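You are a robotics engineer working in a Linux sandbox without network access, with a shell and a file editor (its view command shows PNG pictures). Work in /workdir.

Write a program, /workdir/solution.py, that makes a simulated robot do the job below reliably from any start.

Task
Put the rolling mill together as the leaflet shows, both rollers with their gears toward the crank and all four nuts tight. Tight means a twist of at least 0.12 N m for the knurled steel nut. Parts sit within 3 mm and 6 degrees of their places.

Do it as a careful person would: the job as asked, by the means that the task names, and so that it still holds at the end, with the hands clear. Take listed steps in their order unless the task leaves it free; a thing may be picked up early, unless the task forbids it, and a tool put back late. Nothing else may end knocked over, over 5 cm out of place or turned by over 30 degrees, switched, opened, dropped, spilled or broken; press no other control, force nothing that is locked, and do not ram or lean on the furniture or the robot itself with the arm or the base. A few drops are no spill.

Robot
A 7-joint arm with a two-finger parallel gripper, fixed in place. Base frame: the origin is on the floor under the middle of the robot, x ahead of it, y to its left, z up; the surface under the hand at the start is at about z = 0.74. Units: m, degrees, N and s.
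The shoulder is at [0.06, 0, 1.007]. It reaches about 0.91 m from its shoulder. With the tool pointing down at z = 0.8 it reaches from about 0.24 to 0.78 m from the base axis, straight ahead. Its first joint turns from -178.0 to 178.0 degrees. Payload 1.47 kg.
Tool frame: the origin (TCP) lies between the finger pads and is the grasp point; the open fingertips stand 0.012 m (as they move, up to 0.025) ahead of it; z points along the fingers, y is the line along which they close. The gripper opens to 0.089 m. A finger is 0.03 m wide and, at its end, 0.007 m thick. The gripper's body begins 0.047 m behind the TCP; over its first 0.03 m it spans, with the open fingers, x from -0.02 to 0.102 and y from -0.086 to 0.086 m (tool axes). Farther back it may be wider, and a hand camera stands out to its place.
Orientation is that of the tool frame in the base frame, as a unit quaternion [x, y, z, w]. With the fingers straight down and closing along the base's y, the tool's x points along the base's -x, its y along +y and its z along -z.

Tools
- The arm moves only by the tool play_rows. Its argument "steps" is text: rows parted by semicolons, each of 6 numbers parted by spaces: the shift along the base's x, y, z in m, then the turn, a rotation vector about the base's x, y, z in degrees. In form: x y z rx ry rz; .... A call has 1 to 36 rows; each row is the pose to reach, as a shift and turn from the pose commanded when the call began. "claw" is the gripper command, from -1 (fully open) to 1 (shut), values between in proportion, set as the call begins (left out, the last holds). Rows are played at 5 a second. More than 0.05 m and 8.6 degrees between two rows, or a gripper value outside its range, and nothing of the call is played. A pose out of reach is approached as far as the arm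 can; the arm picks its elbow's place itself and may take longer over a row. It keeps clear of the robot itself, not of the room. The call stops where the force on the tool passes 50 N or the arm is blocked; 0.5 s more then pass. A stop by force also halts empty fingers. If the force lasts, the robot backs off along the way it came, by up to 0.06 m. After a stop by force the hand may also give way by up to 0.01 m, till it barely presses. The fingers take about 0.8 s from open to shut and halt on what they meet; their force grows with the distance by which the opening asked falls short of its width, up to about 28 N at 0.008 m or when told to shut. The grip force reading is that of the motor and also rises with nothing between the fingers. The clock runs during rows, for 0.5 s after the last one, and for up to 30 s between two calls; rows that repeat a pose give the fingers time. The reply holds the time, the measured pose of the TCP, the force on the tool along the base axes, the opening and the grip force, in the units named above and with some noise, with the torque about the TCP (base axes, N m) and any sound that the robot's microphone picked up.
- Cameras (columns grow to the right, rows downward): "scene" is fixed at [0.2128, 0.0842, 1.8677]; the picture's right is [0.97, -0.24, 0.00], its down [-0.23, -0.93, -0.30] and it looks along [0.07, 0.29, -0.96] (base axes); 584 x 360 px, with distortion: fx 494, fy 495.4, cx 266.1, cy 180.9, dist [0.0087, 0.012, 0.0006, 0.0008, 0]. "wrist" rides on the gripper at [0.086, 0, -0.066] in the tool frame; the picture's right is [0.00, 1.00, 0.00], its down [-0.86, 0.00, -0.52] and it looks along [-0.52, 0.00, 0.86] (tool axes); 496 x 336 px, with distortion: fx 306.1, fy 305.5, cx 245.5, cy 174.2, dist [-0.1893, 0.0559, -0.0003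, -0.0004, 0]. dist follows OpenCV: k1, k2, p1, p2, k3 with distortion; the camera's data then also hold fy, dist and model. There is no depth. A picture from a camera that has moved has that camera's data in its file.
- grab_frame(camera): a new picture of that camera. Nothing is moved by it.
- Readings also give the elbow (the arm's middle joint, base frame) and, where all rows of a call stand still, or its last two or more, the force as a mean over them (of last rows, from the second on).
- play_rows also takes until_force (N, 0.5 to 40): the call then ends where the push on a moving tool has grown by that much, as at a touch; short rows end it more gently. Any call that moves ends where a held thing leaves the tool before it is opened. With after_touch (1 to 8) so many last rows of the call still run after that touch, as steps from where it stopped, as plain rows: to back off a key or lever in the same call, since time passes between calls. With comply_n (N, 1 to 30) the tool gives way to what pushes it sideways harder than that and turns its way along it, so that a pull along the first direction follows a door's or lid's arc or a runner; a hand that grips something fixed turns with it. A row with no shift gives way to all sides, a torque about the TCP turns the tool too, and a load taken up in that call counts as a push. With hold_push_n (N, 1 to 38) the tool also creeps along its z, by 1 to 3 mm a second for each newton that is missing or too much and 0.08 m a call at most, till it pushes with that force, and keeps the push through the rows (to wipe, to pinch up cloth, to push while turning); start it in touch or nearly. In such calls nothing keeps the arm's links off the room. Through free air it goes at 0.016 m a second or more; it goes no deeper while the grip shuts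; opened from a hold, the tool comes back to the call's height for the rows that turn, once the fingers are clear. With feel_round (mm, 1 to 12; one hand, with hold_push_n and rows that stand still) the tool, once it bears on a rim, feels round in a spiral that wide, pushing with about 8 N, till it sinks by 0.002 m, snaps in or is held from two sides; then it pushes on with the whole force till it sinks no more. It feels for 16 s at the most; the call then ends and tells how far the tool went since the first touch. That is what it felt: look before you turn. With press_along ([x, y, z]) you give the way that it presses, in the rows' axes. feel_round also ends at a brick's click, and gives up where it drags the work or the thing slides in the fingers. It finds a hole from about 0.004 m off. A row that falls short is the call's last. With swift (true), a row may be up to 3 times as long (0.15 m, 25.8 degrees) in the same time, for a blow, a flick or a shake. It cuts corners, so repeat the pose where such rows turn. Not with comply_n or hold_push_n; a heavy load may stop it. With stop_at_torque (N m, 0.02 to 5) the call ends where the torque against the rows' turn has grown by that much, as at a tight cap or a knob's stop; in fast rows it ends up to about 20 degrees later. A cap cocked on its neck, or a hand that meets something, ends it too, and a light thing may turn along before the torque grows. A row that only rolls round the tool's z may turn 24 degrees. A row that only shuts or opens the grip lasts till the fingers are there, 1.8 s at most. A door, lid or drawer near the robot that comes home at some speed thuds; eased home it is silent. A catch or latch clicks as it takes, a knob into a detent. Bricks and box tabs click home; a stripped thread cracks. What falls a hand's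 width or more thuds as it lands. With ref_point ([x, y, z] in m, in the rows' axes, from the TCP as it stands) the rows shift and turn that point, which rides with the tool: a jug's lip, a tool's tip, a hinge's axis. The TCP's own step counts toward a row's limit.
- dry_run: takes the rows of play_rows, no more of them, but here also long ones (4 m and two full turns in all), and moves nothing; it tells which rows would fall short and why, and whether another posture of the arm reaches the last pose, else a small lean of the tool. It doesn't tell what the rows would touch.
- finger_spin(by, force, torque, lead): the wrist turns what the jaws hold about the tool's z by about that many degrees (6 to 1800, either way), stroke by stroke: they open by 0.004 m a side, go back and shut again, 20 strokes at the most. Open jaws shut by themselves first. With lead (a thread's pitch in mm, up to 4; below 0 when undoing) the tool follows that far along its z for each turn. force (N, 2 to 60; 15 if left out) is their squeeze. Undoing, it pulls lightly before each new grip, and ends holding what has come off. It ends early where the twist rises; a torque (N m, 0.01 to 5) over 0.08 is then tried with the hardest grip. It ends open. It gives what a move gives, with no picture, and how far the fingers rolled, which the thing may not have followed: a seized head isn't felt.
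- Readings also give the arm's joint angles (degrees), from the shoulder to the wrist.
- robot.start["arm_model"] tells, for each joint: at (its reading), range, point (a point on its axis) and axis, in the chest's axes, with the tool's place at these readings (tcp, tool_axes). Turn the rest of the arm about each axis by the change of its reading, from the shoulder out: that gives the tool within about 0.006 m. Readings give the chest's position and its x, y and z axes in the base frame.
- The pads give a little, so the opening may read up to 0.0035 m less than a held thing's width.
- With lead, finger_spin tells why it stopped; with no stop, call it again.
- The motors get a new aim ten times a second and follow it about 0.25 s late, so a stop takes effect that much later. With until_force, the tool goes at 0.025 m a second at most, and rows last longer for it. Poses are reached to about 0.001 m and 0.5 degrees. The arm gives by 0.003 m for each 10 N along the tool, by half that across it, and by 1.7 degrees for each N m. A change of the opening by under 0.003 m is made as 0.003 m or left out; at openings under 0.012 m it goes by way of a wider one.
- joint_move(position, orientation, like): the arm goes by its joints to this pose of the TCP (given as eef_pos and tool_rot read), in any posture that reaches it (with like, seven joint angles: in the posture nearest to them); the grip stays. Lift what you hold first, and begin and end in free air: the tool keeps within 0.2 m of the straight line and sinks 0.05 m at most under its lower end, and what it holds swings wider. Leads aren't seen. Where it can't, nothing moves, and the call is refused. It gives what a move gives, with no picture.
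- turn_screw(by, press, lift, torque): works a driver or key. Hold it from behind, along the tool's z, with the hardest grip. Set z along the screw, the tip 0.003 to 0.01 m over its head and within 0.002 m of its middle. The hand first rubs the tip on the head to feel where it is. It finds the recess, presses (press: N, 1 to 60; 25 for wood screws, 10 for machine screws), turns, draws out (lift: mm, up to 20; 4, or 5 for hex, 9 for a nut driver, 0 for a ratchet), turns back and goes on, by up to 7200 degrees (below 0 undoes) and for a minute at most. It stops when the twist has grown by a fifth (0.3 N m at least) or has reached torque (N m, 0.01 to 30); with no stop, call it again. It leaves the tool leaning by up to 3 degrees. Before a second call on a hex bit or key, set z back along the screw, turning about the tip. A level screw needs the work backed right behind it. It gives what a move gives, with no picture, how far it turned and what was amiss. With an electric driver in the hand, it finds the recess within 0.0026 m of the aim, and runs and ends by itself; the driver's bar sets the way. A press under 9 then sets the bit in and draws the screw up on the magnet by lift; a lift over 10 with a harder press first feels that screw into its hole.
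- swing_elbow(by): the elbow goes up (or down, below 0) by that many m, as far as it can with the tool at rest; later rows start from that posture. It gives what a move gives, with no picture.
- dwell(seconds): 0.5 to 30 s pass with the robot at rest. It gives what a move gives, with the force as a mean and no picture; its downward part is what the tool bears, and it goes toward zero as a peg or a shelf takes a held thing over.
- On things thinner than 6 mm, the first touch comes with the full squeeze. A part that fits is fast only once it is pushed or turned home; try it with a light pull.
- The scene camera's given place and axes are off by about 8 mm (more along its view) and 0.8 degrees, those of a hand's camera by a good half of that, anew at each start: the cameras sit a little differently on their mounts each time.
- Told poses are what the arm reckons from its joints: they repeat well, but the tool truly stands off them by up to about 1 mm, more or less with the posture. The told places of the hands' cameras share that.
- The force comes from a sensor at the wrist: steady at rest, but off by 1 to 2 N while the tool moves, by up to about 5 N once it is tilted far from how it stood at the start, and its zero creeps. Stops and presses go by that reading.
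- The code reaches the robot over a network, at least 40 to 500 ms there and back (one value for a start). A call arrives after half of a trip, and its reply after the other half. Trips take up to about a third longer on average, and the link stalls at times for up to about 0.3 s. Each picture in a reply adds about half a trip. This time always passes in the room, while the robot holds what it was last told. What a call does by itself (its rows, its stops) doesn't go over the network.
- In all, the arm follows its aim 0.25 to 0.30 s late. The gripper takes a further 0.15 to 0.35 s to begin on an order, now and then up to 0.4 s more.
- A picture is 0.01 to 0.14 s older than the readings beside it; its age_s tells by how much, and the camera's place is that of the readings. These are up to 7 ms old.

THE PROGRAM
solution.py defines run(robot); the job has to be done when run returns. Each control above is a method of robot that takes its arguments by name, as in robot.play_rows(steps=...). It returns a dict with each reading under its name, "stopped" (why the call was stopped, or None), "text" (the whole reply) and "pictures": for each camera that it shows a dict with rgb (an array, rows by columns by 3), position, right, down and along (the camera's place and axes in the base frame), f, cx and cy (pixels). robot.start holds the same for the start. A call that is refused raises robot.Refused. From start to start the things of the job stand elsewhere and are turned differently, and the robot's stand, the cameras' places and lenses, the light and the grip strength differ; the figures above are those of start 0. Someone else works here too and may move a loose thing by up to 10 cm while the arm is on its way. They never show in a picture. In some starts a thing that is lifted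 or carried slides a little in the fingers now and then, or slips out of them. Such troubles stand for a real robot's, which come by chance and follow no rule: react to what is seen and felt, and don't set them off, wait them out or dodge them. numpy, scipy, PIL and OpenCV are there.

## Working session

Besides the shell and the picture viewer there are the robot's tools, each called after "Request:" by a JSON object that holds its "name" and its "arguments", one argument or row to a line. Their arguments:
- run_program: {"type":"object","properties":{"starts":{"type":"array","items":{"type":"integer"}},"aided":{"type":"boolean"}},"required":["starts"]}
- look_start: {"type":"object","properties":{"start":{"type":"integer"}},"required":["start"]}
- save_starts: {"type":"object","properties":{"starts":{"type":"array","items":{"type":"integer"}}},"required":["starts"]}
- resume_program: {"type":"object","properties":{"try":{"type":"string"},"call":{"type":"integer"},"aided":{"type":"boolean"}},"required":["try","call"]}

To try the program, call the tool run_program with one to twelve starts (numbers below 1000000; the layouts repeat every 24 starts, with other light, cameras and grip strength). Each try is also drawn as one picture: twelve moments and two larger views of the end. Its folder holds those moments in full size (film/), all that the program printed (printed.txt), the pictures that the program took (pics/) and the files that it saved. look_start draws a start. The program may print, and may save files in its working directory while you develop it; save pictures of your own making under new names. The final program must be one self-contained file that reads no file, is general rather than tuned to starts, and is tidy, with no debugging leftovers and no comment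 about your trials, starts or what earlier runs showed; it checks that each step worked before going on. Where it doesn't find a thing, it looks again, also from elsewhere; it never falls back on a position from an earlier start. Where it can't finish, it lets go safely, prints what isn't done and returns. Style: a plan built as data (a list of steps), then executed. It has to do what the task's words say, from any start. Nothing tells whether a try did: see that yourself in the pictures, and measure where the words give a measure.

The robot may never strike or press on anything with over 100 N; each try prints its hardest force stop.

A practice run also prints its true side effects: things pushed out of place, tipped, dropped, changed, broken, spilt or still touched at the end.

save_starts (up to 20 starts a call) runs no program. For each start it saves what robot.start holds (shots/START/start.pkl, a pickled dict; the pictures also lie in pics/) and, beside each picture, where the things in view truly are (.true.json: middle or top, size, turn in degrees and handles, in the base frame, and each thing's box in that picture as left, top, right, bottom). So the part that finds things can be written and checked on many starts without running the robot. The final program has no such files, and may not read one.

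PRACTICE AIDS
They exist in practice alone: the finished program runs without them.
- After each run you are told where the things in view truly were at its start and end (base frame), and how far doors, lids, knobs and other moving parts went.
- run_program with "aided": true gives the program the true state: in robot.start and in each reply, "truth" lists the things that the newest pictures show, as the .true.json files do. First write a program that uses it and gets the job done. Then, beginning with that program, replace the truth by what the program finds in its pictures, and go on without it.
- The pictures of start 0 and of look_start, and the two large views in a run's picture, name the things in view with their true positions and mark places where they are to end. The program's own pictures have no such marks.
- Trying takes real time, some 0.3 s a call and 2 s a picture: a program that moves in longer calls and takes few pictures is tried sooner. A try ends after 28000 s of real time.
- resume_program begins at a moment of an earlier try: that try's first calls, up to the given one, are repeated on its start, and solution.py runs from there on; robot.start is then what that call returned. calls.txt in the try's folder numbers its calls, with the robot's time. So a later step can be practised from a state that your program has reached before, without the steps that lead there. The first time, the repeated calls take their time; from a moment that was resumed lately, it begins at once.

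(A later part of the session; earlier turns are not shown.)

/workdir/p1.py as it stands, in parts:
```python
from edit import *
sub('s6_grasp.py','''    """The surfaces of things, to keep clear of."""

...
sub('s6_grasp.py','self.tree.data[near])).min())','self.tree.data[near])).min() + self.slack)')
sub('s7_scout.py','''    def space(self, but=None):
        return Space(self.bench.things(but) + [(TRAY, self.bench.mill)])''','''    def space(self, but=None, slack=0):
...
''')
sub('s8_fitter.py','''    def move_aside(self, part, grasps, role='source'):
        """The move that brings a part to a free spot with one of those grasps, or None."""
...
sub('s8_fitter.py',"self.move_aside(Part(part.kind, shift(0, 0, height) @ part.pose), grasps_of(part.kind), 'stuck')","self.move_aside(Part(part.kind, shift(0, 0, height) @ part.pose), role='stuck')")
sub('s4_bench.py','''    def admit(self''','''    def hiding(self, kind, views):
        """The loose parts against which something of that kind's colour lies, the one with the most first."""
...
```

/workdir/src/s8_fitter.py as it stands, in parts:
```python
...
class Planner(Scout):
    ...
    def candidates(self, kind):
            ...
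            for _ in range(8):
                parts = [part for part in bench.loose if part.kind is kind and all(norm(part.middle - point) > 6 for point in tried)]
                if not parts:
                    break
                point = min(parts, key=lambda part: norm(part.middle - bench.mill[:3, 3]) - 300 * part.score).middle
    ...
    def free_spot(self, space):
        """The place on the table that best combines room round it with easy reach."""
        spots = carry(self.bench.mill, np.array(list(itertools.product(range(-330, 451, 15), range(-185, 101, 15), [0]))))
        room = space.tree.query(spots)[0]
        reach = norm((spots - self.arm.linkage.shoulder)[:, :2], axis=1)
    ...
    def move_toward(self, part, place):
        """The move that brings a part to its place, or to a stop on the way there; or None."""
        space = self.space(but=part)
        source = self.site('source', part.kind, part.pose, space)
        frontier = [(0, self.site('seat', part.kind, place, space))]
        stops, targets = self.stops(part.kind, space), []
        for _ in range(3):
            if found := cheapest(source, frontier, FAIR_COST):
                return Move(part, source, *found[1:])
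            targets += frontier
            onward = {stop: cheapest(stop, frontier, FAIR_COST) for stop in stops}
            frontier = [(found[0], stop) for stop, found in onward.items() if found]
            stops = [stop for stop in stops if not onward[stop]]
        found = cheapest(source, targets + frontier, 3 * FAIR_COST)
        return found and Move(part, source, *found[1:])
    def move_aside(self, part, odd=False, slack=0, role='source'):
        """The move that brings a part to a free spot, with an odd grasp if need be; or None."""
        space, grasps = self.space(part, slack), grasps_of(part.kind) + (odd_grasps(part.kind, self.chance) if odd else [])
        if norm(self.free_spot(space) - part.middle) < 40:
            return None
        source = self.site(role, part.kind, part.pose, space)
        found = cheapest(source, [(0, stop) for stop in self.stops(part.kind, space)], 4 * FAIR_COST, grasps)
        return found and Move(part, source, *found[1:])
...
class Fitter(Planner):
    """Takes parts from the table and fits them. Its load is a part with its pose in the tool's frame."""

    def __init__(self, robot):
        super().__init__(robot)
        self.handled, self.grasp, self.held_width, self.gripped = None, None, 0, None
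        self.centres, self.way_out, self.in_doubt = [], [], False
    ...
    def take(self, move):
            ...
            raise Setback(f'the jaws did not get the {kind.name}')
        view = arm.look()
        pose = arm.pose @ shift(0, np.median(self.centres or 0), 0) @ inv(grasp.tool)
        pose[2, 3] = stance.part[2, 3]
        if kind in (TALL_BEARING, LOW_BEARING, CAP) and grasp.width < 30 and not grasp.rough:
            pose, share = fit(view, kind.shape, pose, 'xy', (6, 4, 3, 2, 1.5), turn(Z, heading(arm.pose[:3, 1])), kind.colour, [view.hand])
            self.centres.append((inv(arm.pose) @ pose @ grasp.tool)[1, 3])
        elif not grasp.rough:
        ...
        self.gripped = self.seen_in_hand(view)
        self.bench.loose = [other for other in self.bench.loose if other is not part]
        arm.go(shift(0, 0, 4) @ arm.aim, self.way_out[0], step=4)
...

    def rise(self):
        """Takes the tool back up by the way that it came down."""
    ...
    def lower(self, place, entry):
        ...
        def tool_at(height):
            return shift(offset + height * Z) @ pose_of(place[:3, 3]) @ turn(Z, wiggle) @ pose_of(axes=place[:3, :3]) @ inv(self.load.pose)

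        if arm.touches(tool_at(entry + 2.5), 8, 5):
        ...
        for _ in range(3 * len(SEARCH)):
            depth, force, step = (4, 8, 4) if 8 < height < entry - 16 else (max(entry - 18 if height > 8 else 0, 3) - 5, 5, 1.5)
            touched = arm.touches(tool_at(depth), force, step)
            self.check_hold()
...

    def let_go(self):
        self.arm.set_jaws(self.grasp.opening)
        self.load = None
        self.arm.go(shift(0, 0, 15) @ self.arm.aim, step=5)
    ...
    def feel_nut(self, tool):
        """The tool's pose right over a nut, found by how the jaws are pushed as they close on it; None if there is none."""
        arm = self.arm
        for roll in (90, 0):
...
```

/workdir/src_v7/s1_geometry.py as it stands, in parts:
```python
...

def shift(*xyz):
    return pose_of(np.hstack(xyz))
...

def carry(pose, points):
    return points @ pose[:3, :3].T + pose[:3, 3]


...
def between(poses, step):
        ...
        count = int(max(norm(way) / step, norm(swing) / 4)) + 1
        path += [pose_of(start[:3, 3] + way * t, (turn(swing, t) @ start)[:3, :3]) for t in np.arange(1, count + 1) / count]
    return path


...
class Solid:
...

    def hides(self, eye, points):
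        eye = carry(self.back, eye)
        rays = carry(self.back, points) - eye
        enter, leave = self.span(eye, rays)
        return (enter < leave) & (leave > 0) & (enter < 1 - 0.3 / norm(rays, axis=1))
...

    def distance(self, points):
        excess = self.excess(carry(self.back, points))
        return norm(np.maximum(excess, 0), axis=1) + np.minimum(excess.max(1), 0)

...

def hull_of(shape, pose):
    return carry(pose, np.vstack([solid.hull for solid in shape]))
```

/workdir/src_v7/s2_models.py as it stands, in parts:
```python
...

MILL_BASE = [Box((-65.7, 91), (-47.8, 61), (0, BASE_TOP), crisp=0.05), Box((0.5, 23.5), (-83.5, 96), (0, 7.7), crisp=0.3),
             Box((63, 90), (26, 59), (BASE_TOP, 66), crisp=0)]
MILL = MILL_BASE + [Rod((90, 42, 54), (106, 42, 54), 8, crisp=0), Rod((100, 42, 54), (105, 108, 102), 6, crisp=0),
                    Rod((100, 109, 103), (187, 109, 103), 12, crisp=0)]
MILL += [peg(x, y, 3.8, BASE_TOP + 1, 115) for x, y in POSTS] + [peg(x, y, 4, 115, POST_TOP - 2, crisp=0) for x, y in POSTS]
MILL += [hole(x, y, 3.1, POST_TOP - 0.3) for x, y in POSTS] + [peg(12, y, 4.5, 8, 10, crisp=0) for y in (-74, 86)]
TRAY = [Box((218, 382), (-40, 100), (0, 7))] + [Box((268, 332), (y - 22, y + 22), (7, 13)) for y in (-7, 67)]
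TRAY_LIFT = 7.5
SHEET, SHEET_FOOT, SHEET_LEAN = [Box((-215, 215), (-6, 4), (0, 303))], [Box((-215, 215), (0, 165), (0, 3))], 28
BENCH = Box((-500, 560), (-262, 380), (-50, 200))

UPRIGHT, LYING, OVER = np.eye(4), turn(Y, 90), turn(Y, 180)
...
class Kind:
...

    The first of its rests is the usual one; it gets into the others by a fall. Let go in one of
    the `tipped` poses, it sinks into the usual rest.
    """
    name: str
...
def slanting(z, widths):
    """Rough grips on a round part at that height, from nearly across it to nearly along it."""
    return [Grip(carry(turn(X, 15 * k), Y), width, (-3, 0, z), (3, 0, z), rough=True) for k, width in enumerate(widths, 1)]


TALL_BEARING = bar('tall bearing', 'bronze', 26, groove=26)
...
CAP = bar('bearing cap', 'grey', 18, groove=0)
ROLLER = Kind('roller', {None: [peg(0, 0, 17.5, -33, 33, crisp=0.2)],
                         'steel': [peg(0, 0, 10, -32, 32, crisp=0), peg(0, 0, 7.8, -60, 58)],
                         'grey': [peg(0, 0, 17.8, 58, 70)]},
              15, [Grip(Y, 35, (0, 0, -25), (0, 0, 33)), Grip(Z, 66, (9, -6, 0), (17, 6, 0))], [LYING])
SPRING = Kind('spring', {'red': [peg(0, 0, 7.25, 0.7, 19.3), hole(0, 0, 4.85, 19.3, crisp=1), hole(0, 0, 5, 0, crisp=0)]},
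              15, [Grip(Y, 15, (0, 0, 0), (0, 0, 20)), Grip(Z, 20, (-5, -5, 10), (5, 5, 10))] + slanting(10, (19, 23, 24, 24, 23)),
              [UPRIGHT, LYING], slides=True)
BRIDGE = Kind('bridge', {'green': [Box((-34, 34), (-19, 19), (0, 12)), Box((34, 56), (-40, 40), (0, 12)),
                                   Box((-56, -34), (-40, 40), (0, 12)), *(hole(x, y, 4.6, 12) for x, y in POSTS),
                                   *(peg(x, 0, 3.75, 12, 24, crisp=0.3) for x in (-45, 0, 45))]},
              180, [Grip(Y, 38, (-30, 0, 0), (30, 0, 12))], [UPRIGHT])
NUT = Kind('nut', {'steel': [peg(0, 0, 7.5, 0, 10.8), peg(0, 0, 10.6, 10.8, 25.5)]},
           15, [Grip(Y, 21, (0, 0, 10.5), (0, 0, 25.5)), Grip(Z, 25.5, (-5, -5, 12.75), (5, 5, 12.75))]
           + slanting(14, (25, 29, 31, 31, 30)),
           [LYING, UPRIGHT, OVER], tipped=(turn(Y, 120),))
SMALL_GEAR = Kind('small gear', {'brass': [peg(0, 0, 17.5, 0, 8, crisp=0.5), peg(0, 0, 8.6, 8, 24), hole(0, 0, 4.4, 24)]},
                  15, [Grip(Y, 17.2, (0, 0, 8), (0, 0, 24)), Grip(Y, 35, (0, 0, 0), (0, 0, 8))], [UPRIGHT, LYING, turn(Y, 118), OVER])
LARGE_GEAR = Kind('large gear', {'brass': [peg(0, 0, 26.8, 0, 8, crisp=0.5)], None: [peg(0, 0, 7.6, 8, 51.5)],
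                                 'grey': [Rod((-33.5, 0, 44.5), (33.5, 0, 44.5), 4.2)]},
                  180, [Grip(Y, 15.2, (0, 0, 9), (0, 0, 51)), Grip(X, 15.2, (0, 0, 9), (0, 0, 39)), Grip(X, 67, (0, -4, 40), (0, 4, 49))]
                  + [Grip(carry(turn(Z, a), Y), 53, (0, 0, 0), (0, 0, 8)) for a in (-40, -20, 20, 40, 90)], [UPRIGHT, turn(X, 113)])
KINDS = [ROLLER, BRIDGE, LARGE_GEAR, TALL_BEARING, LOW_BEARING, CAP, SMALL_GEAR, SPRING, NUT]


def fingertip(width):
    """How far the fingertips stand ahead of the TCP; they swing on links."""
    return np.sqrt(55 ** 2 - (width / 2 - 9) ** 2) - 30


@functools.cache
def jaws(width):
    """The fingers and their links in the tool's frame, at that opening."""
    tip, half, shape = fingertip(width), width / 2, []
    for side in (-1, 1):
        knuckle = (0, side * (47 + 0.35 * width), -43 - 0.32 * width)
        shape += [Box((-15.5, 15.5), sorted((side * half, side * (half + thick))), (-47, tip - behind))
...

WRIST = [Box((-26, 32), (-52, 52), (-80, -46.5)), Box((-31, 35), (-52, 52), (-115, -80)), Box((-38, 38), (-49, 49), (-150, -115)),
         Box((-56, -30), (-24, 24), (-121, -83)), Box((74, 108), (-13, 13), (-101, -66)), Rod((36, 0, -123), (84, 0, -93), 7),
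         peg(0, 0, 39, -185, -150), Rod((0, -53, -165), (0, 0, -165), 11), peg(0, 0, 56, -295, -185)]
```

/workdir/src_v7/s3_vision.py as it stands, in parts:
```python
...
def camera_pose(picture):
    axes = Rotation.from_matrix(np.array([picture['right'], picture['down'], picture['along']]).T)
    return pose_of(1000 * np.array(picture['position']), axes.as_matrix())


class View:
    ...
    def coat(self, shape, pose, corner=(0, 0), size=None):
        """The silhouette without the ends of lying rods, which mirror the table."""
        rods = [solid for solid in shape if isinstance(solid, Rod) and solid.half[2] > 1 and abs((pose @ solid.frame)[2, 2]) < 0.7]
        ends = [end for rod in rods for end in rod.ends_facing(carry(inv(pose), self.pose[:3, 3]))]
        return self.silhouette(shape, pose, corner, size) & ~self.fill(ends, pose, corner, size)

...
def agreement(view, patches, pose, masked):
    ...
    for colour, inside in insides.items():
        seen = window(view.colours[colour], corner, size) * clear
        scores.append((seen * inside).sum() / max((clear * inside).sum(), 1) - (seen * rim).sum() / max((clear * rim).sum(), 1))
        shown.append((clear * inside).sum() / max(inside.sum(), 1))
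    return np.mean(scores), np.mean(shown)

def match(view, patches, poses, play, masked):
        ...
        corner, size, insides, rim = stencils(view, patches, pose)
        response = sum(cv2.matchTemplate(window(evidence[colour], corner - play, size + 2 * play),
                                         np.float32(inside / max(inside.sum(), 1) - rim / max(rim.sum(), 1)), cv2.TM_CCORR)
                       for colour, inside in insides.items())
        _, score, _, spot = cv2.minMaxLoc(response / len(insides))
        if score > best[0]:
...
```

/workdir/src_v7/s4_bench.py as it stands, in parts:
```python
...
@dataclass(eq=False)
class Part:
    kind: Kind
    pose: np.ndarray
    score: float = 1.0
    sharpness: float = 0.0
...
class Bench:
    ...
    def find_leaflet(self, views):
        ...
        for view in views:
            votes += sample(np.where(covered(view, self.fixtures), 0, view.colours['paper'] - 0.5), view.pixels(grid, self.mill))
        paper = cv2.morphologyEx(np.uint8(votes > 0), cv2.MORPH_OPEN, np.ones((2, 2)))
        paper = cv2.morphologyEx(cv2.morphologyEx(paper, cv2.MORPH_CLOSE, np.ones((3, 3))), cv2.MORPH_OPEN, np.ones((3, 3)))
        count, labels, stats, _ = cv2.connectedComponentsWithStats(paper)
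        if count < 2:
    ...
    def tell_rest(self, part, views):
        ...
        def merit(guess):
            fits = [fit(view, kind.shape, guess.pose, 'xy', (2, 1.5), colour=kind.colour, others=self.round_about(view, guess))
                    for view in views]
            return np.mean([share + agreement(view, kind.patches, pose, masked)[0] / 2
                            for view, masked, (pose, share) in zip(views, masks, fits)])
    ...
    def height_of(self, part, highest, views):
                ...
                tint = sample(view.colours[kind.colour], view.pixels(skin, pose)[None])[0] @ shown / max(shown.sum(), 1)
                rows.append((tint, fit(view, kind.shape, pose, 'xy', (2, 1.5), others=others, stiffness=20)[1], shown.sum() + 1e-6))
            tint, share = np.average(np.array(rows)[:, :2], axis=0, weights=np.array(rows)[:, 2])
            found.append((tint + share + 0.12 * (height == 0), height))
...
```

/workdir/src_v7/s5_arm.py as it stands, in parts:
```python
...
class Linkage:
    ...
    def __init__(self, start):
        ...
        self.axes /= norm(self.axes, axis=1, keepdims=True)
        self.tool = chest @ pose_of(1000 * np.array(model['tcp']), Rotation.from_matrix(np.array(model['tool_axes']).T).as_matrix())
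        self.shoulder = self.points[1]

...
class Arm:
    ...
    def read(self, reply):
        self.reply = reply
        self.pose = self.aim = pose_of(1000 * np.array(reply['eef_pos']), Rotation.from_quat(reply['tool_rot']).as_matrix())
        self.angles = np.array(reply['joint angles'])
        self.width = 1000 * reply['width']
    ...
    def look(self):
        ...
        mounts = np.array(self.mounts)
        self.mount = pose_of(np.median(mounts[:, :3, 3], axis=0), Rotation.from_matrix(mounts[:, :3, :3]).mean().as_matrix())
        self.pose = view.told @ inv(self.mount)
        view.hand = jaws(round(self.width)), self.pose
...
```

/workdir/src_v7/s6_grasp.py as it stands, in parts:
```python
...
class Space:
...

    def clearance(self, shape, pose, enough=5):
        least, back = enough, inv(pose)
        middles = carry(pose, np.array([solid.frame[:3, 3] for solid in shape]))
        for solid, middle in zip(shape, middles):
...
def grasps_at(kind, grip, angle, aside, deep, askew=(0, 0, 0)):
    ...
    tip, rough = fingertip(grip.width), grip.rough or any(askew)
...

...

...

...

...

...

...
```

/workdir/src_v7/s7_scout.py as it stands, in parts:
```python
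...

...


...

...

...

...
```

```bash
cd /workdir && cp -r src src_v8 && cat > p2.py <<'E'
from edit import *
f='s1_geometry.py'
sub(f,'''        path += [pose_of(start[:3, 3] + way * t, (turn(swing, t) @ start)[:3, :3]) for t in np.arange(1, count + 1) / count]
''','''        path += [pose_of(start[:3, 3] + way * t, (turn(swing, t) @ start)[:3, :3])
                 for t in np.arange(1, count + 1) / count]
''')
sub(f,'''def shift(*xyz):''','''def pose_from(metres, axes):
    """A pose from a position and three axes as the robot tells them."""
    return pose_of(1000 * np.array(metres), Rotation.from_matrix(np.array(axes).T).as_matrix())


def shift(*xyz):''')
sub(f,'''def carry(pose, points):
''','''def carry(pose, points):
    """Points given in the frame of a pose, as its parent sees them."""
''')
sub(f,'''    def hides(self, eye, points):
        eye = carry(self.back, eye)
''','''    def hides(self, eye, points):
        """For each point, whether the solid stands between it and the eye."""
        eye = carry(self.back, eye)
''')
sub(f,'''    def distance(self, points):
''','''    def distance(self, points):
        """How far the points lie outside the solid; below zero inside it."""
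''')
sub(f,'''def hull_of(shape, pose):
''','''def hull_of(shape, pose):
    """The corners of a shape, which is a list of solids. A shape together with its pose is called a thing."""
''')

f='s2_models.py'
span(f,'MILL_BASE = ','TRAY = ','''MILL_BASE = [Box((-65.7, 91), (-47.8, 61), (0, BASE_TOP), crisp=0.05),
             Box((0.5, 23.5), (-83.5, 96), (0, 7.7), crisp=0.3),
             Box((63, 90), (26, 59), (BASE_TOP, 66), crisp=0)]
CRANK = [Rod((90, 42, 54), (106, 42, 54), 8, crisp=0), Rod((100, 42, 54), (105, 108, 102), 6, crisp=0),
         Rod((100, 109, 103), (187, 109, 103), 12, crisp=0)]
MILL = [*MILL_BASE, *CRANK,
        *(peg(x, y, 3.8, BASE_TOP + 1, 115) for x, y in POSTS),
        *(peg(x, y, 4, 115, POST_TOP - 2, crisp=0) for x, y in POSTS),
        *(hole(x, y, 3.1, POST_TOP - 0.3) for x, y in POSTS),
        *(peg(12, y, 4.5, 8, 10, crisp=0) for y in (-74, 86))]
''')
sub(f,'''    The first of its rests is the usual one; it gets into the others by a fall. Let go in one of
    the `tipped` poses, it sinks into the usual rest.
''','''    `patches` holds its solids by colour. The first of its rests is the usual one; it gets into the
    others by a fall. Let go in one of the `tipped` poses, it sinks into the usual rest. A part that
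    `slides` may be let go on its posts some way above its seat.
''')
sub(f,'''    return [Grip(carry(turn(X, 15 * k), Y), width, (-3, 0, z), (3, 0, z), rough=True) for k, width in enumerate(widths, 1)]
''','''    return [Grip(carry(turn(X, 15 * k), Y), width, (-3, 0, z), (3, 0, z), rough=True)
            for k, width in enumerate(widths, 1)]
''')
span(f,"ROLLER = Kind(","KINDS = ",'''ROLLER = Kind(
    'roller', symmetry=15, rests=[LYING],
    patches={None: [peg(0, 0, 17.5, -33, 33, crisp=0.2)],
             'steel': [peg(0, 0, 10, -32, 32, crisp=0), peg(0, 0, 7.8, -60, 58)],
             'grey': [peg(0, 0, 17.8, 58, 70)]},
    grips=[Grip(Y, 35, (0, 0, -25), (0, 0, 33)), Grip(Z, 66, (9, -6, 0), (17, 6, 0))])
SPRING = Kind(
    'spring', symmetry=15, rests=[UPRIGHT, LYING], slides=True,
    patches={'red': [peg(0, 0, 7.25, 0.7, 19.3), hole(0, 0, 4.85, 19.3, crisp=1), hole(0, 0, 5, 0, crisp=0)]},
    grips=[Grip(Y, 15, (0, 0, 0), (0, 0, 20)), Grip(Z, 20, (-5, -5, 10), (5, 5, 10)),
           *slanting(10, (19, 23, 24, 24, 23))])
BRIDGE = Kind(
    'bridge', symmetry=180, rests=[UPRIGHT],
    patches={'green': [Box((-34, 34), (-19, 19), (0, 12)), Box((34, 56), (-40, 40), (0, 12)),
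                       Box((-56, -34), (-40, 40), (0, 12)), *(hole(x, y, 4.6, 12) for x, y in POSTS),
                       *(peg(x, 0, 3.75, 12, 24, crisp=0.3) for x in (-45, 0, 45))]},
    grips=[Grip(Y, 38, (-30, 0, 0), (30, 0, 12))])
NUT = Kind(
    'nut', symmetry=15, rests=[LYING, UPRIGHT, OVER], tipped=(turn(Y, 120),),
    patches={'steel': [peg(0, 0, 7.5, 0, 10.8), peg(0, 0, 10.6, 10.8, NUT_LENGTH)]},
    grips=[Grip(Y, 21, (0, 0, 10.5), (0, 0, NUT_LENGTH)), Grip(Z, NUT_LENGTH, (-5, -5, 12.75), (5, 5, 12.75)),
           *slanting(14, (25, 29, 31, 31, 30))])
SMALL_GEAR = Kind(
    'small gear', symmetry=15, rests=[UPRIGHT, LYING, turn(Y, 118), OVER],
    patches={'brass': [peg(0, 0, 17.5, 0, 8, crisp=0.5), peg(0, 0, 8.6, 8, 24), hole(0, 0, 4.4, 24)]},
    grips=[Grip(Y, 17.2, (0, 0, 8), (0, 0, 24)), Grip(Y, 35, (0, 0, 0), (0, 0, 8))])
LARGE_GEAR = Kind(
    'large gear', symmetry=180, rests=[UPRIGHT, turn(X, 113)],
    patches={'brass': [peg(0, 0, 26.8, 0, 8, crisp=0.5)],
             None: [peg(0, 0, 7.6, 8, 51.5)],
             'grey': [Rod((-33.5, 0, 44.5), (33.5, 0, 44.5), 4.2)]},
    grips=[Grip(Y, 15.2, (0, 0, 9), (0, 0, 51)), Grip(X, 15.2, (0, 0, 9), (0, 0, 39)),
           Grip(X, 67, (0, -4, 40), (0, 4, 49)),
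           *(Grip(carry(turn(Z, a), Y), 53, (0, 0, 0), (0, 0, 8)) for a in (-40, -20, 20, 40, 90))])
''')
span(f,'WRIST = ',None,'''WRIST = [Box((-26, 32), (-52, 52), (-80, -46.5)), Box((-31, 35), (-52, 52), (-115, -80)),
         Box((-38, 38), (-49, 49), (-150, -115)), Box((-56, -30), (-24, 24), (-121, -83)),
         Box((74, 108), (-13, 13), (-101, -66)), Rod((36, 0, -123), (84, 0, -93), 7),
         peg(0, 0, 39, -185, -150), Rod((0, -53, -165), (0, 0, -165), 11), peg(0, 0, 56, -295, -185)]
''')

f='s3_vision.py'
sub(f,'''    axes = Rotation.from_matrix(np.array([picture['right'], picture['down'], picture['along']]).T)
    return pose_of(1000 * np.array(picture['position']), axes.as_matrix())
''','''    return pose_from(picture['position'], [picture['right'], picture['down'], picture['along']])
''')
sub(f,'''        rods = [solid for solid in shape if isinstance(solid, Rod) and solid.half[2] > 1 and abs((pose @ solid.frame)[2, 2]) < 0.7]
''','''        rods = [solid for solid in shape
                if isinstance(solid, Rod) and solid.half[2] > 1 and abs((pose @ solid.frame)[2, 2]) < 0.7]
''')
sub(f,'''        seen = window(view.colours[colour], corner, size) * clear
        scores.append((seen * inside).sum() / max((clear * inside).sum(), 1) - (seen * rim).sum() / max((clear * rim).sum(), 1))
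''','''        seen = window(view.colours[colour], corner, size) * clear
        within, around = ((seen * area).sum() / max((clear * area).sum(), 1) for area in (inside, rim))
        scores.append(within - around)
''')
sub(f,'''        response = sum(cv2.matchTemplate(window(evidence[colour], corner - play, size + 2 * play),
                                         np.float32(inside / max(inside.sum(), 1) - rim / max(rim.sum(), 1)), cv2.TM_CCORR)
                       for colour, inside in insides.items())
''','''        response = 0
        for colour, inside in insides.items():
            stencil = np.float32(inside / max(inside.sum(), 1) - rim / max(rim.sum(), 1))
            response += cv2.matchTemplate(window(evidence[colour], corner - play, size + 2 * play), stencil, cv2.TM_CCORR)
''')
sub(f,'''            response += cv2.matchTemplate(window(evidence[colour], corner - play, size + 2 * play), stencil, cv2.TM_CCORR)
''','''            field = window(evidence[colour], corner - play, size + 2 * play)
            response += cv2.matchTemplate(field, stencil, cv2.TM_CCORR)
''')

f='s4_bench.py'
sub(f,'''            votes += sample(np.where(covered(view, self.fixtures), 0, view.colours['paper'] - 0.5), view.pixels(grid, self.mill))
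        paper = cv2.morphologyEx(np.uint8(votes > 0), cv2.MORPH_OPEN, np.ones((2, 2)))
        paper = cv2.morphologyEx(cv2.morphologyEx(paper, cv2.MORPH_CLOSE, np.ones((3, 3))), cv2.MORPH_OPEN, np.ones((3, 3)))
''','''            evidence = np.where(covered(view, self.fixtures), 0, view.colours['paper'] - 0.5)
            votes += sample(evidence, view.pixels(grid, self.mill))
        paper = np.uint8(votes > 0)
        for operation, size in ((cv2.MORPH_OPEN, 2), (cv2.MORPH_CLOSE, 3), (cv2.MORPH_OPEN, 3)):
            paper = cv2.morphologyEx(paper, operation, np.ones((size, size)))
''')
sub(f,'''            fits = [fit(view, kind.shape, guess.pose, 'xy', (2, 1.5), colour=kind.colour, others=self.round_about(view, guess))
                    for view in views]
''','''            fits = [fit(view, *guess.thing, 'xy', (2, 1.5), colour=kind.colour, others=self.round_about(view, guess))
                    for view in views]
''')
sub(f,'''                rows.append((tint, fit(view, kind.shape, pose, 'xy', (2, 1.5), others=others, stiffness=20)[1], shown.sum() + 1e-6))
''','''                _, share = fit(view, kind.shape, pose, 'xy', (2, 1.5), others=others, stiffness=20)
                rows.append((tint, share, shown.sum() + 1e-6))
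''')
sub(f,'''class Part:
    kind: Kind
''','''class Part:
    """A part as it was seen: `score` tells how surely, `sharpness` how well placed the camera was."""
    kind: Kind
''')

f='s5_arm.py'
sub(f,'''        self.tool = chest @ pose_of(1000 * np.array(model['tcp']), Rotation.from_matrix(np.array(model['tool_axes']).T).as_matrix())
''','''        self.tool = chest @ pose_from(model['tcp'], model['tool_axes'])
''')
sub(f,'''        self.pose = self.aim = pose_of(1000 * np.array(reply['eef_pos']), Rotation.from_quat(reply['tool_rot']).as_matrix())
''','''        axes = Rotation.from_quat(reply['tool_rot']).as_matrix()
        self.pose = self.aim = pose_of(1000 * np.array(reply['eef_pos']), axes)
''')
sub(f,'''        self.mount = pose_of(np.median(mounts[:, :3, 3], axis=0), Rotation.from_matrix(mounts[:, :3, :3]).mean().as_matrix())
''','''        axes = Rotation.from_matrix(mounts[:, :3, :3]).mean().as_matrix()
        self.mount = pose_of(np.median(mounts[:, :3, 3], axis=0), axes)
''')

f='s6_grasp.py'
sub(f,'''    """The sound grasps, with wide and with narrow jaws, from that side of a grip, that far off its middle and that deep."""
''','''    """The sound grasps, wide and narrow, from that side of a grip, that far off its middle and that deep."""
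''')
sub(f,'''    ways = itertools.product(kind.grips, range(0, 360, 15), (0, -5, 5, -11, 11, -17, 17, -25, 25), (-8, -3, 0, 2, 4, 6, 9, 12))
''','''    asides, depths = (0, -5, 5, -11, 11, -17, 17, -25, 25), (-8, -3, 0, 2, 4, 6, 9, 12)
    ways = itertools.product(kind.grips, range(0, 360, 15), asides, depths)
''')
sub(f,'''    def clearance(self, shape, pose, enough=5):
''','''    def clearance(self, shape, pose, enough=5):
        """How much room a shape has, counted up to what is enough."""
''')
sub(f,'''    def try_stance(self, grasp, part, cost):
''','''    def try_stance(self, grasp, part, cost):
        """The stance for one of the part's like poses, if the hand has room there and a way out; or None."""
''')
sub(f,'''        cost += 2 * sum(norm((tool - other)[:3, 3]) < 25 and norm(rotation_vector(tool @ inv(other))) < 10 for other in self.shunned)
        rise = self.level + SAFE_HEIGHT - min(hull_of(grasp.hand, tool)[:, 2].min(), hull_of(self.kind.shape, part)[:, 2].min() + drop)
        for rank, (via, hover) in enumerate(self.ways_out(tool, rise)):
''','''        cost += 2 * sum(norm((tool - other)[:3, 3]) < 25 and norm(rotation_vector(tool @ inv(other))) < 10
                        for other in self.shunned)
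        lowest = min(hull_of(grasp.hand, tool)[:, 2].min(), hull_of(self.kind.shape, part)[:, 2].min() + drop)
        for rank, (via, hover) in enumerate(self.ways_out(tool, self.level + SAFE_HEIGHT - lowest)):
''')
sub(f,'''                    return Stance(part, tool, via @ tool, hover @ tool, cost + 3 * max(1 - min(room, least) / 4, 0) + min(rank, 1))
''','''                    cost += 3 * max(1 - min(room, least) / 4, 0) + min(rank, 1)
                    return Stance(part, tool, via @ tool, hover @ tool, cost)
''')
sub(f,'''        return angles if min(*self.space.tree.query(forearm, distance_upper_bound=76)[0], forearm[-1, 2] - self.level) > 75 else None
''','''        room = min(*self.space.tree.query(forearm, distance_upper_bound=76)[0], forearm[-1, 2] - self.level)
        return angles if room > 75 else None
''')
sub(f,'''            if least < 0.8 or surface_of(self.kind).clearance(jaws(grasp.opening), grasp.tool @ inv(tool) @ step @ tool, 1) < 0.5:
''','''            withdrawn = grasp.tool @ inv(tool) @ step @ tool
            if least < 0.8 or surface_of(self.kind).clearance(jaws(grasp.opening), withdrawn, 1) < 0.5:
''')
sub(f,'''def cheapest(source, targets, limit, grasps=None):''','''def cheapest(source, targets, grasps, limit):''')
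sub(f,'''transfer(source, target, grasps or grasps_of(source.kind), limit)''','''transfer(source, target, grasps, limit)''')

f='s7_scout.py'
span(f,'MILL_VIEWS = ','TABLE_GUESS','''MILL_VIEWS = [(135, 260, 0), (90, 200, 0), (90, 260, 31), (30, 260, 0),
              (-30, 260, 0), (-90, 260, 31), (-90, 200, 0), (-135, 260, 0)]
BENCH_VIEWS = [(0, -130), (210, -130), (420, -130), (420, 110), (210, 110),
               (0, 110), (-210, 110), (-420, 110), (-420, -130), (-210, -130)]
''')
sub(f,'''        return (min(space.clearance(*piece, 20) for piece in pieces),
                min(hull_of(*piece)[:, 2].min() for piece in pieces) - self.bench.level)
''','''        return np.array([min(space.clearance(*piece, 20) for piece in pieces),
                         min(hull_of(*piece)[:, 2].min() for piece in pieces) - self.bench.level])
''')
sub(f,'''        needed = np.minimum(self.room(space, linkage.forward(start)[0]), self.room(space, goal)).clip(max=(20, SAFE_HEIGHT)) - 3
''','''        at_ends = [self.room(space, tool) for tool in (linkage.forward(start)[0], goal)]
        needed = np.min([*at_ends, (20, SAFE_HEIGHT)], axis=0) - 3
''')
sub(f,"(np.array(self.room(space, tool)) > (15, SAFE_HEIGHT - 3)).all()","(self.room(space, tool) > (15, SAFE_HEIGHT - 3)).all()")
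sub(f,'''        views = [self.look_at(point, [(outward + yaw, distance, tilt) for tilt in (0, 10) for distance in (220, 250, 290)])
                 for yaw in (-135, -45, 45, 135)]
''','''        stands = [(distance, tilt) for tilt in (0, 10) for distance in (220, 250, 290)]
        views = [self.look_at(point, [(outward + yaw, *stand) for stand in stands]) for yaw in (-135, -45, 45, 135)]
''')
sub(f,'''        mill = self.bench.mill
        views = [self.look_at(carry(mill, np.array([10, 0, 200 - distance / 2])), [(heading(mill[:3, 1]) + yaw, distance, tilt)])
                 for yaw, distance, tilt in MILL_VIEWS]
        self.views = [view for view in views if view]
        (mill,), _ = calibrate(self.views, [(MILL_BASE, mill)], (30, 20, 12, 8), 'green')
        (mill,), share = calibrate(self.views, [(MILL, mill)], (6, 4, 3, 2, 1.5))
        self.bench, arm.correction = Bench(mill), inv(self.views[0].told) @ self.views[0].pose
        log('mill', show(mill), 'share %.2f' % share, 'views', len(self.views), 'mount', show(arm.correction))  #DEV
''','''        mill, ahead = self.bench.mill, heading(self.bench.mill[:3, 1])
        views = [self.look_at(carry(mill, np.array([10, 0, 200 - distance / 2])), [(ahead + yaw, distance, tilt)])
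                 for yaw, distance, tilt in MILL_VIEWS]
        self.mill_views = views = [view for view in views if view]
        (mill,), _ = calibrate(views, [(MILL_BASE, mill)], (30, 20, 12, 8), 'green')
        (mill,), share = calibrate(views, [(MILL, mill)], (6, 4, 3, 2, 1.5))
        self.bench, arm.correction = Bench(mill), inv(views[0].told) @ views[0].pose
        log('mill', show(mill), 'share %.2f' % share, 'views', len(views), 'mount', show(arm.correction))  #DEV
''')
sub(f,"        self.bench, self.load = None, None\n","        self.bench, self.load, self.mill_views = None, None, []\n")
sub(f,'''    def sweep(self, offset=(0, 0)):
''','''    def sweep(self, offset=(0, 0)):
        """Views of the whole bench from above."""
''')
sub(f,'''            for view in views + self.views:
''','''            for view in views + self.mill_views:
''')
sub(f,'''                crisp = [part.thing for part in self.bench.loose if part.kind in (TALL_BEARING, LOW_BEARING, CAP, BRIDGE)]
                poses, share = calibrate(views + self.views, [(MILL, self.bench.mill)] + crisp, (3, 2, 1.5, 1.5))
''','''                crisp = [part.thing for part in self.bench.loose if part.kind in (*BARS, BRIDGE)]
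                poses, _ = calibrate(views + self.mill_views, [(MILL, self.bench.mill)] + crisp, (3, 2, 1.5, 1.5))
''')
sub(f,"show(self.bench.mill), 'share %.2f' % share,","show(self.bench.mill),")
sub('s2_models.py','KINDS = [ROLLER, BRIDGE, LARGE_GEAR, TALL_BEARING, LOW_BEARING, CAP, SMALL_GEAR, SPRING, NUT]','''BARS = [TALL_BEARING, LOW_BEARING, CAP]
KINDS = [ROLLER, BRIDGE, LARGE_GEAR, *BARS, SMALL_GEAR, SPRING, NUT]''')

f='s8_fitter.py'
sub(f,'''                parts = [part for part in bench.loose if part.kind is kind and all(norm(part.middle - point) > 6 for point in tried)]
''','''                parts = [part for part in bench.loose
                         if part.kind is kind and all(norm(part.middle - point) > 6 for point in tried)]
''')
sub(f,'''        spots = carry(self.bench.mill, np.array(list(itertools.product(range(-330, 451, 15), range(-185, 101, 15), [0]))))
''','''        grid = [(x, y, 0) for x in range(-330, 451, 15) for y in range(-185, 101, 15)]
        spots = carry(self.bench.mill, np.array(grid))
''')
sub(f,'''        space = self.space(but=part)
        source = self.site('source', part.kind, part.pose, space)
''','''        space, grasps = self.space(but=part), grasps_of(part.kind)
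        source = self.site('source', part.kind, part.pose, space)
''')
sub(f,"cheapest(source, frontier, FAIR_COST)","cheapest(source, frontier, grasps, FAIR_COST)")
sub(f,"cheapest(stop, frontier, FAIR_COST)","cheapest(stop, frontier, grasps, FAIR_COST)")
sub(f,"cheapest(source, targets + frontier, 3 * FAIR_COST)","cheapest(source, targets + frontier, grasps, 3 * FAIR_COST)")
sub(f,"4 * FAIR_COST, grasps)","grasps, 4 * FAIR_COST)")
sub(f,'''        space, grasps = self.space(part, slack), grasps_of(part.kind) + (odd_grasps(part.kind, self.chance) if odd else [])
        if norm(self.free_spot(space) - part.middle) < 40:
            return None
''','''        space = self.space(part, slack)
        if norm(self.free_spot(space) - part.middle) < 40:
            return None
        grasps = grasps_of(part.kind) + (odd_grasps(part.kind, self.chance) if odd else [])
''')
span(f,"        view = arm.look()\n        pose = arm.pose @ shift(0, np.median","        self.bench.loose = [other",'''        view = arm.look()
        self.load, self.grasp, self.held_width = self.as_gripped(view, kind, grasp, stance), grasp, arm.width
        log(' gripped w %.1f' % arm.width, 'F', arm.force, 'in hand', show(self.load.pose @ grasp.tool)[:3], quiet=True)  #DEV
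        picture(view, 'grip', [(kind.shape, arm.pose @ self.load.pose)])  #DEV
        self.gripped = self.seen_in_hand(view)
''')
sub(f,'''    def rise(self):''','''    def as_gripped(self, view, kind, grasp, stance):
        """The part that the jaws have just shut on, with its pose in the tool's frame.

        A bar shows best where the middle of the jaws lies; that is kept for the parts that follow.
        """
        tool = self.arm.pose
        pose = tool @ shift(0, np.median(self.centres or 0), 0) @ inv(grasp.tool)
        pose[2, 3] = stance.part[2, 3]
        if not grasp.rough:
            across_bar, axes = kind in BARS and grasp.width < 30, turn(Z, heading(tool[:3, 1]))
            freedoms = 'xy' if across_bar else 'y'
            pose, _ = fit(view, kind.shape, pose, freedoms, (6, 4, 3, 2, 1.5), axes, kind.colour, [view.hand])
            if across_bar:
                self.centres.append((inv(tool) @ pose @ grasp.tool)[1, 3])
        return Part(kind, inv(tool) @ pose)

    def rise(self):''')
sub(f,'''            return shift(offset + height * Z) @ pose_of(place[:3, 3]) @ turn(Z, wiggle) @ pose_of(axes=place[:3, :3]) @ inv(self.load.pose)
''','''            axes = (turn(Z, wiggle) @ place)[:3, :3]
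            return pose_of(place[:3, 3] + offset + height * Z, axes) @ inv(self.load.pose)
''')
sub(f,'''            depth, force, step = (4, 8, 4) if 8 < height < entry - 16 else (max(entry - 18 if height > 8 else 0, 3) - 5, 5, 1.5)
''','''            if 8 < height < entry - 16:
                depth, force, step = 4, 8, 4
            else:
                depth, force, step = max(entry - 23, -2) if height > 8 else -2, 5, 1.5
''')
sub(f,'''        """The tool's pose right over a nut, found by how the jaws are pushed as they close on it; None if there is none."""
''','''        """The tool's pose right over a nut, found by how the closing jaws are pushed; None if there is no nut."""
''')
sub(f,'''    """Takes parts from the table and fits them. Its load is a part with its pose in the tool's frame."""
''','''    """Takes parts from the table and fits them. Its load is a part with its pose in the tool's frame.

    It is `in_doubt` while a part may have been left on the mill without having been seen in its place.
    """
''')
sub(f,'''    def let_go(self):
''','''    def let_go(self):
        """Opens the jaws and takes the hand up, slowly at first."""
''')
sub('s9_plan.py','''PLAN = [''','''# Each step is its name, what does it, and the details: for a part, its kind, its place in the
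# mill's frame and the height at which it meets its guide.
PLAN = [''')
E
python p2.py && python build.py final && awk 'length>120 {print FNR": "$0}' solution.py; cat > lint.py <<'E'
import ast,sys,collections,re
src=open('/workdir/solution.py').read();t=ast.parse(src)
for fn in ast.walk(t):
    if isinstance(fn,ast.FunctionDef):
        st={n.id for n in ast.walk(fn) if isinstance(n,ast.Name) and isinstance(n.ctx,ast.Store)}|{a.arg for a in fn.args.args}
        ld={n.id for n in ast.walk(fn) if isinstance(n,ast.Name) and isinstance(n.ctx,ast.Load)}
        if st-ld-{'_','self'}: print('unused in',fn.name,st-ld-{'_','self'})
words=collections.Counter(re.findall(r'\w+',src))
for n in ast.walk(t):
    if isinstance(n,(ast.FunctionDef,ast.ClassDef)) and words[n.name]<2: print('once',n.name)
    if isinstance(n,ast.Name) and isinstance(n.ctx,ast.Store) and words[n.id]<2: print('once',n.id)
    if isinstance(n,ast.Attribute) and isinstance(n.ctx,ast.Store) and words[n.attr]<2: print('once attr',n.attr)
    if isinstance(n,ast.alias) and words[n.asname or n.name]<2: print('import',n.name)
import builtins
defined={n.id for n in ast.walk(t) if isinstance(n,ast.Name) and isinstance(n.ctx,ast.Store)}|{n.name for n in ast.walk(t) if isinstance(n,(ast.FunctionDef,ast.ClassDef,ast.ExceptHandler))}|{n.arg for n in ast.walk(t) if isinstance(n,ast.arg)}|{n.asname or n.name for n in ast.walk(t) if isinstance(n,ast.alias)}|set(dir(builtins))
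print('undefined',{n.id for n in ast.walk(t) if isinstance(n,ast.Name)}-defined)
E
python lint.py
```

```text
1726 lines
unused in edges {'eye'}
unused in hides {'eye'}
unused in edges {'eye'}
undefined set()
```

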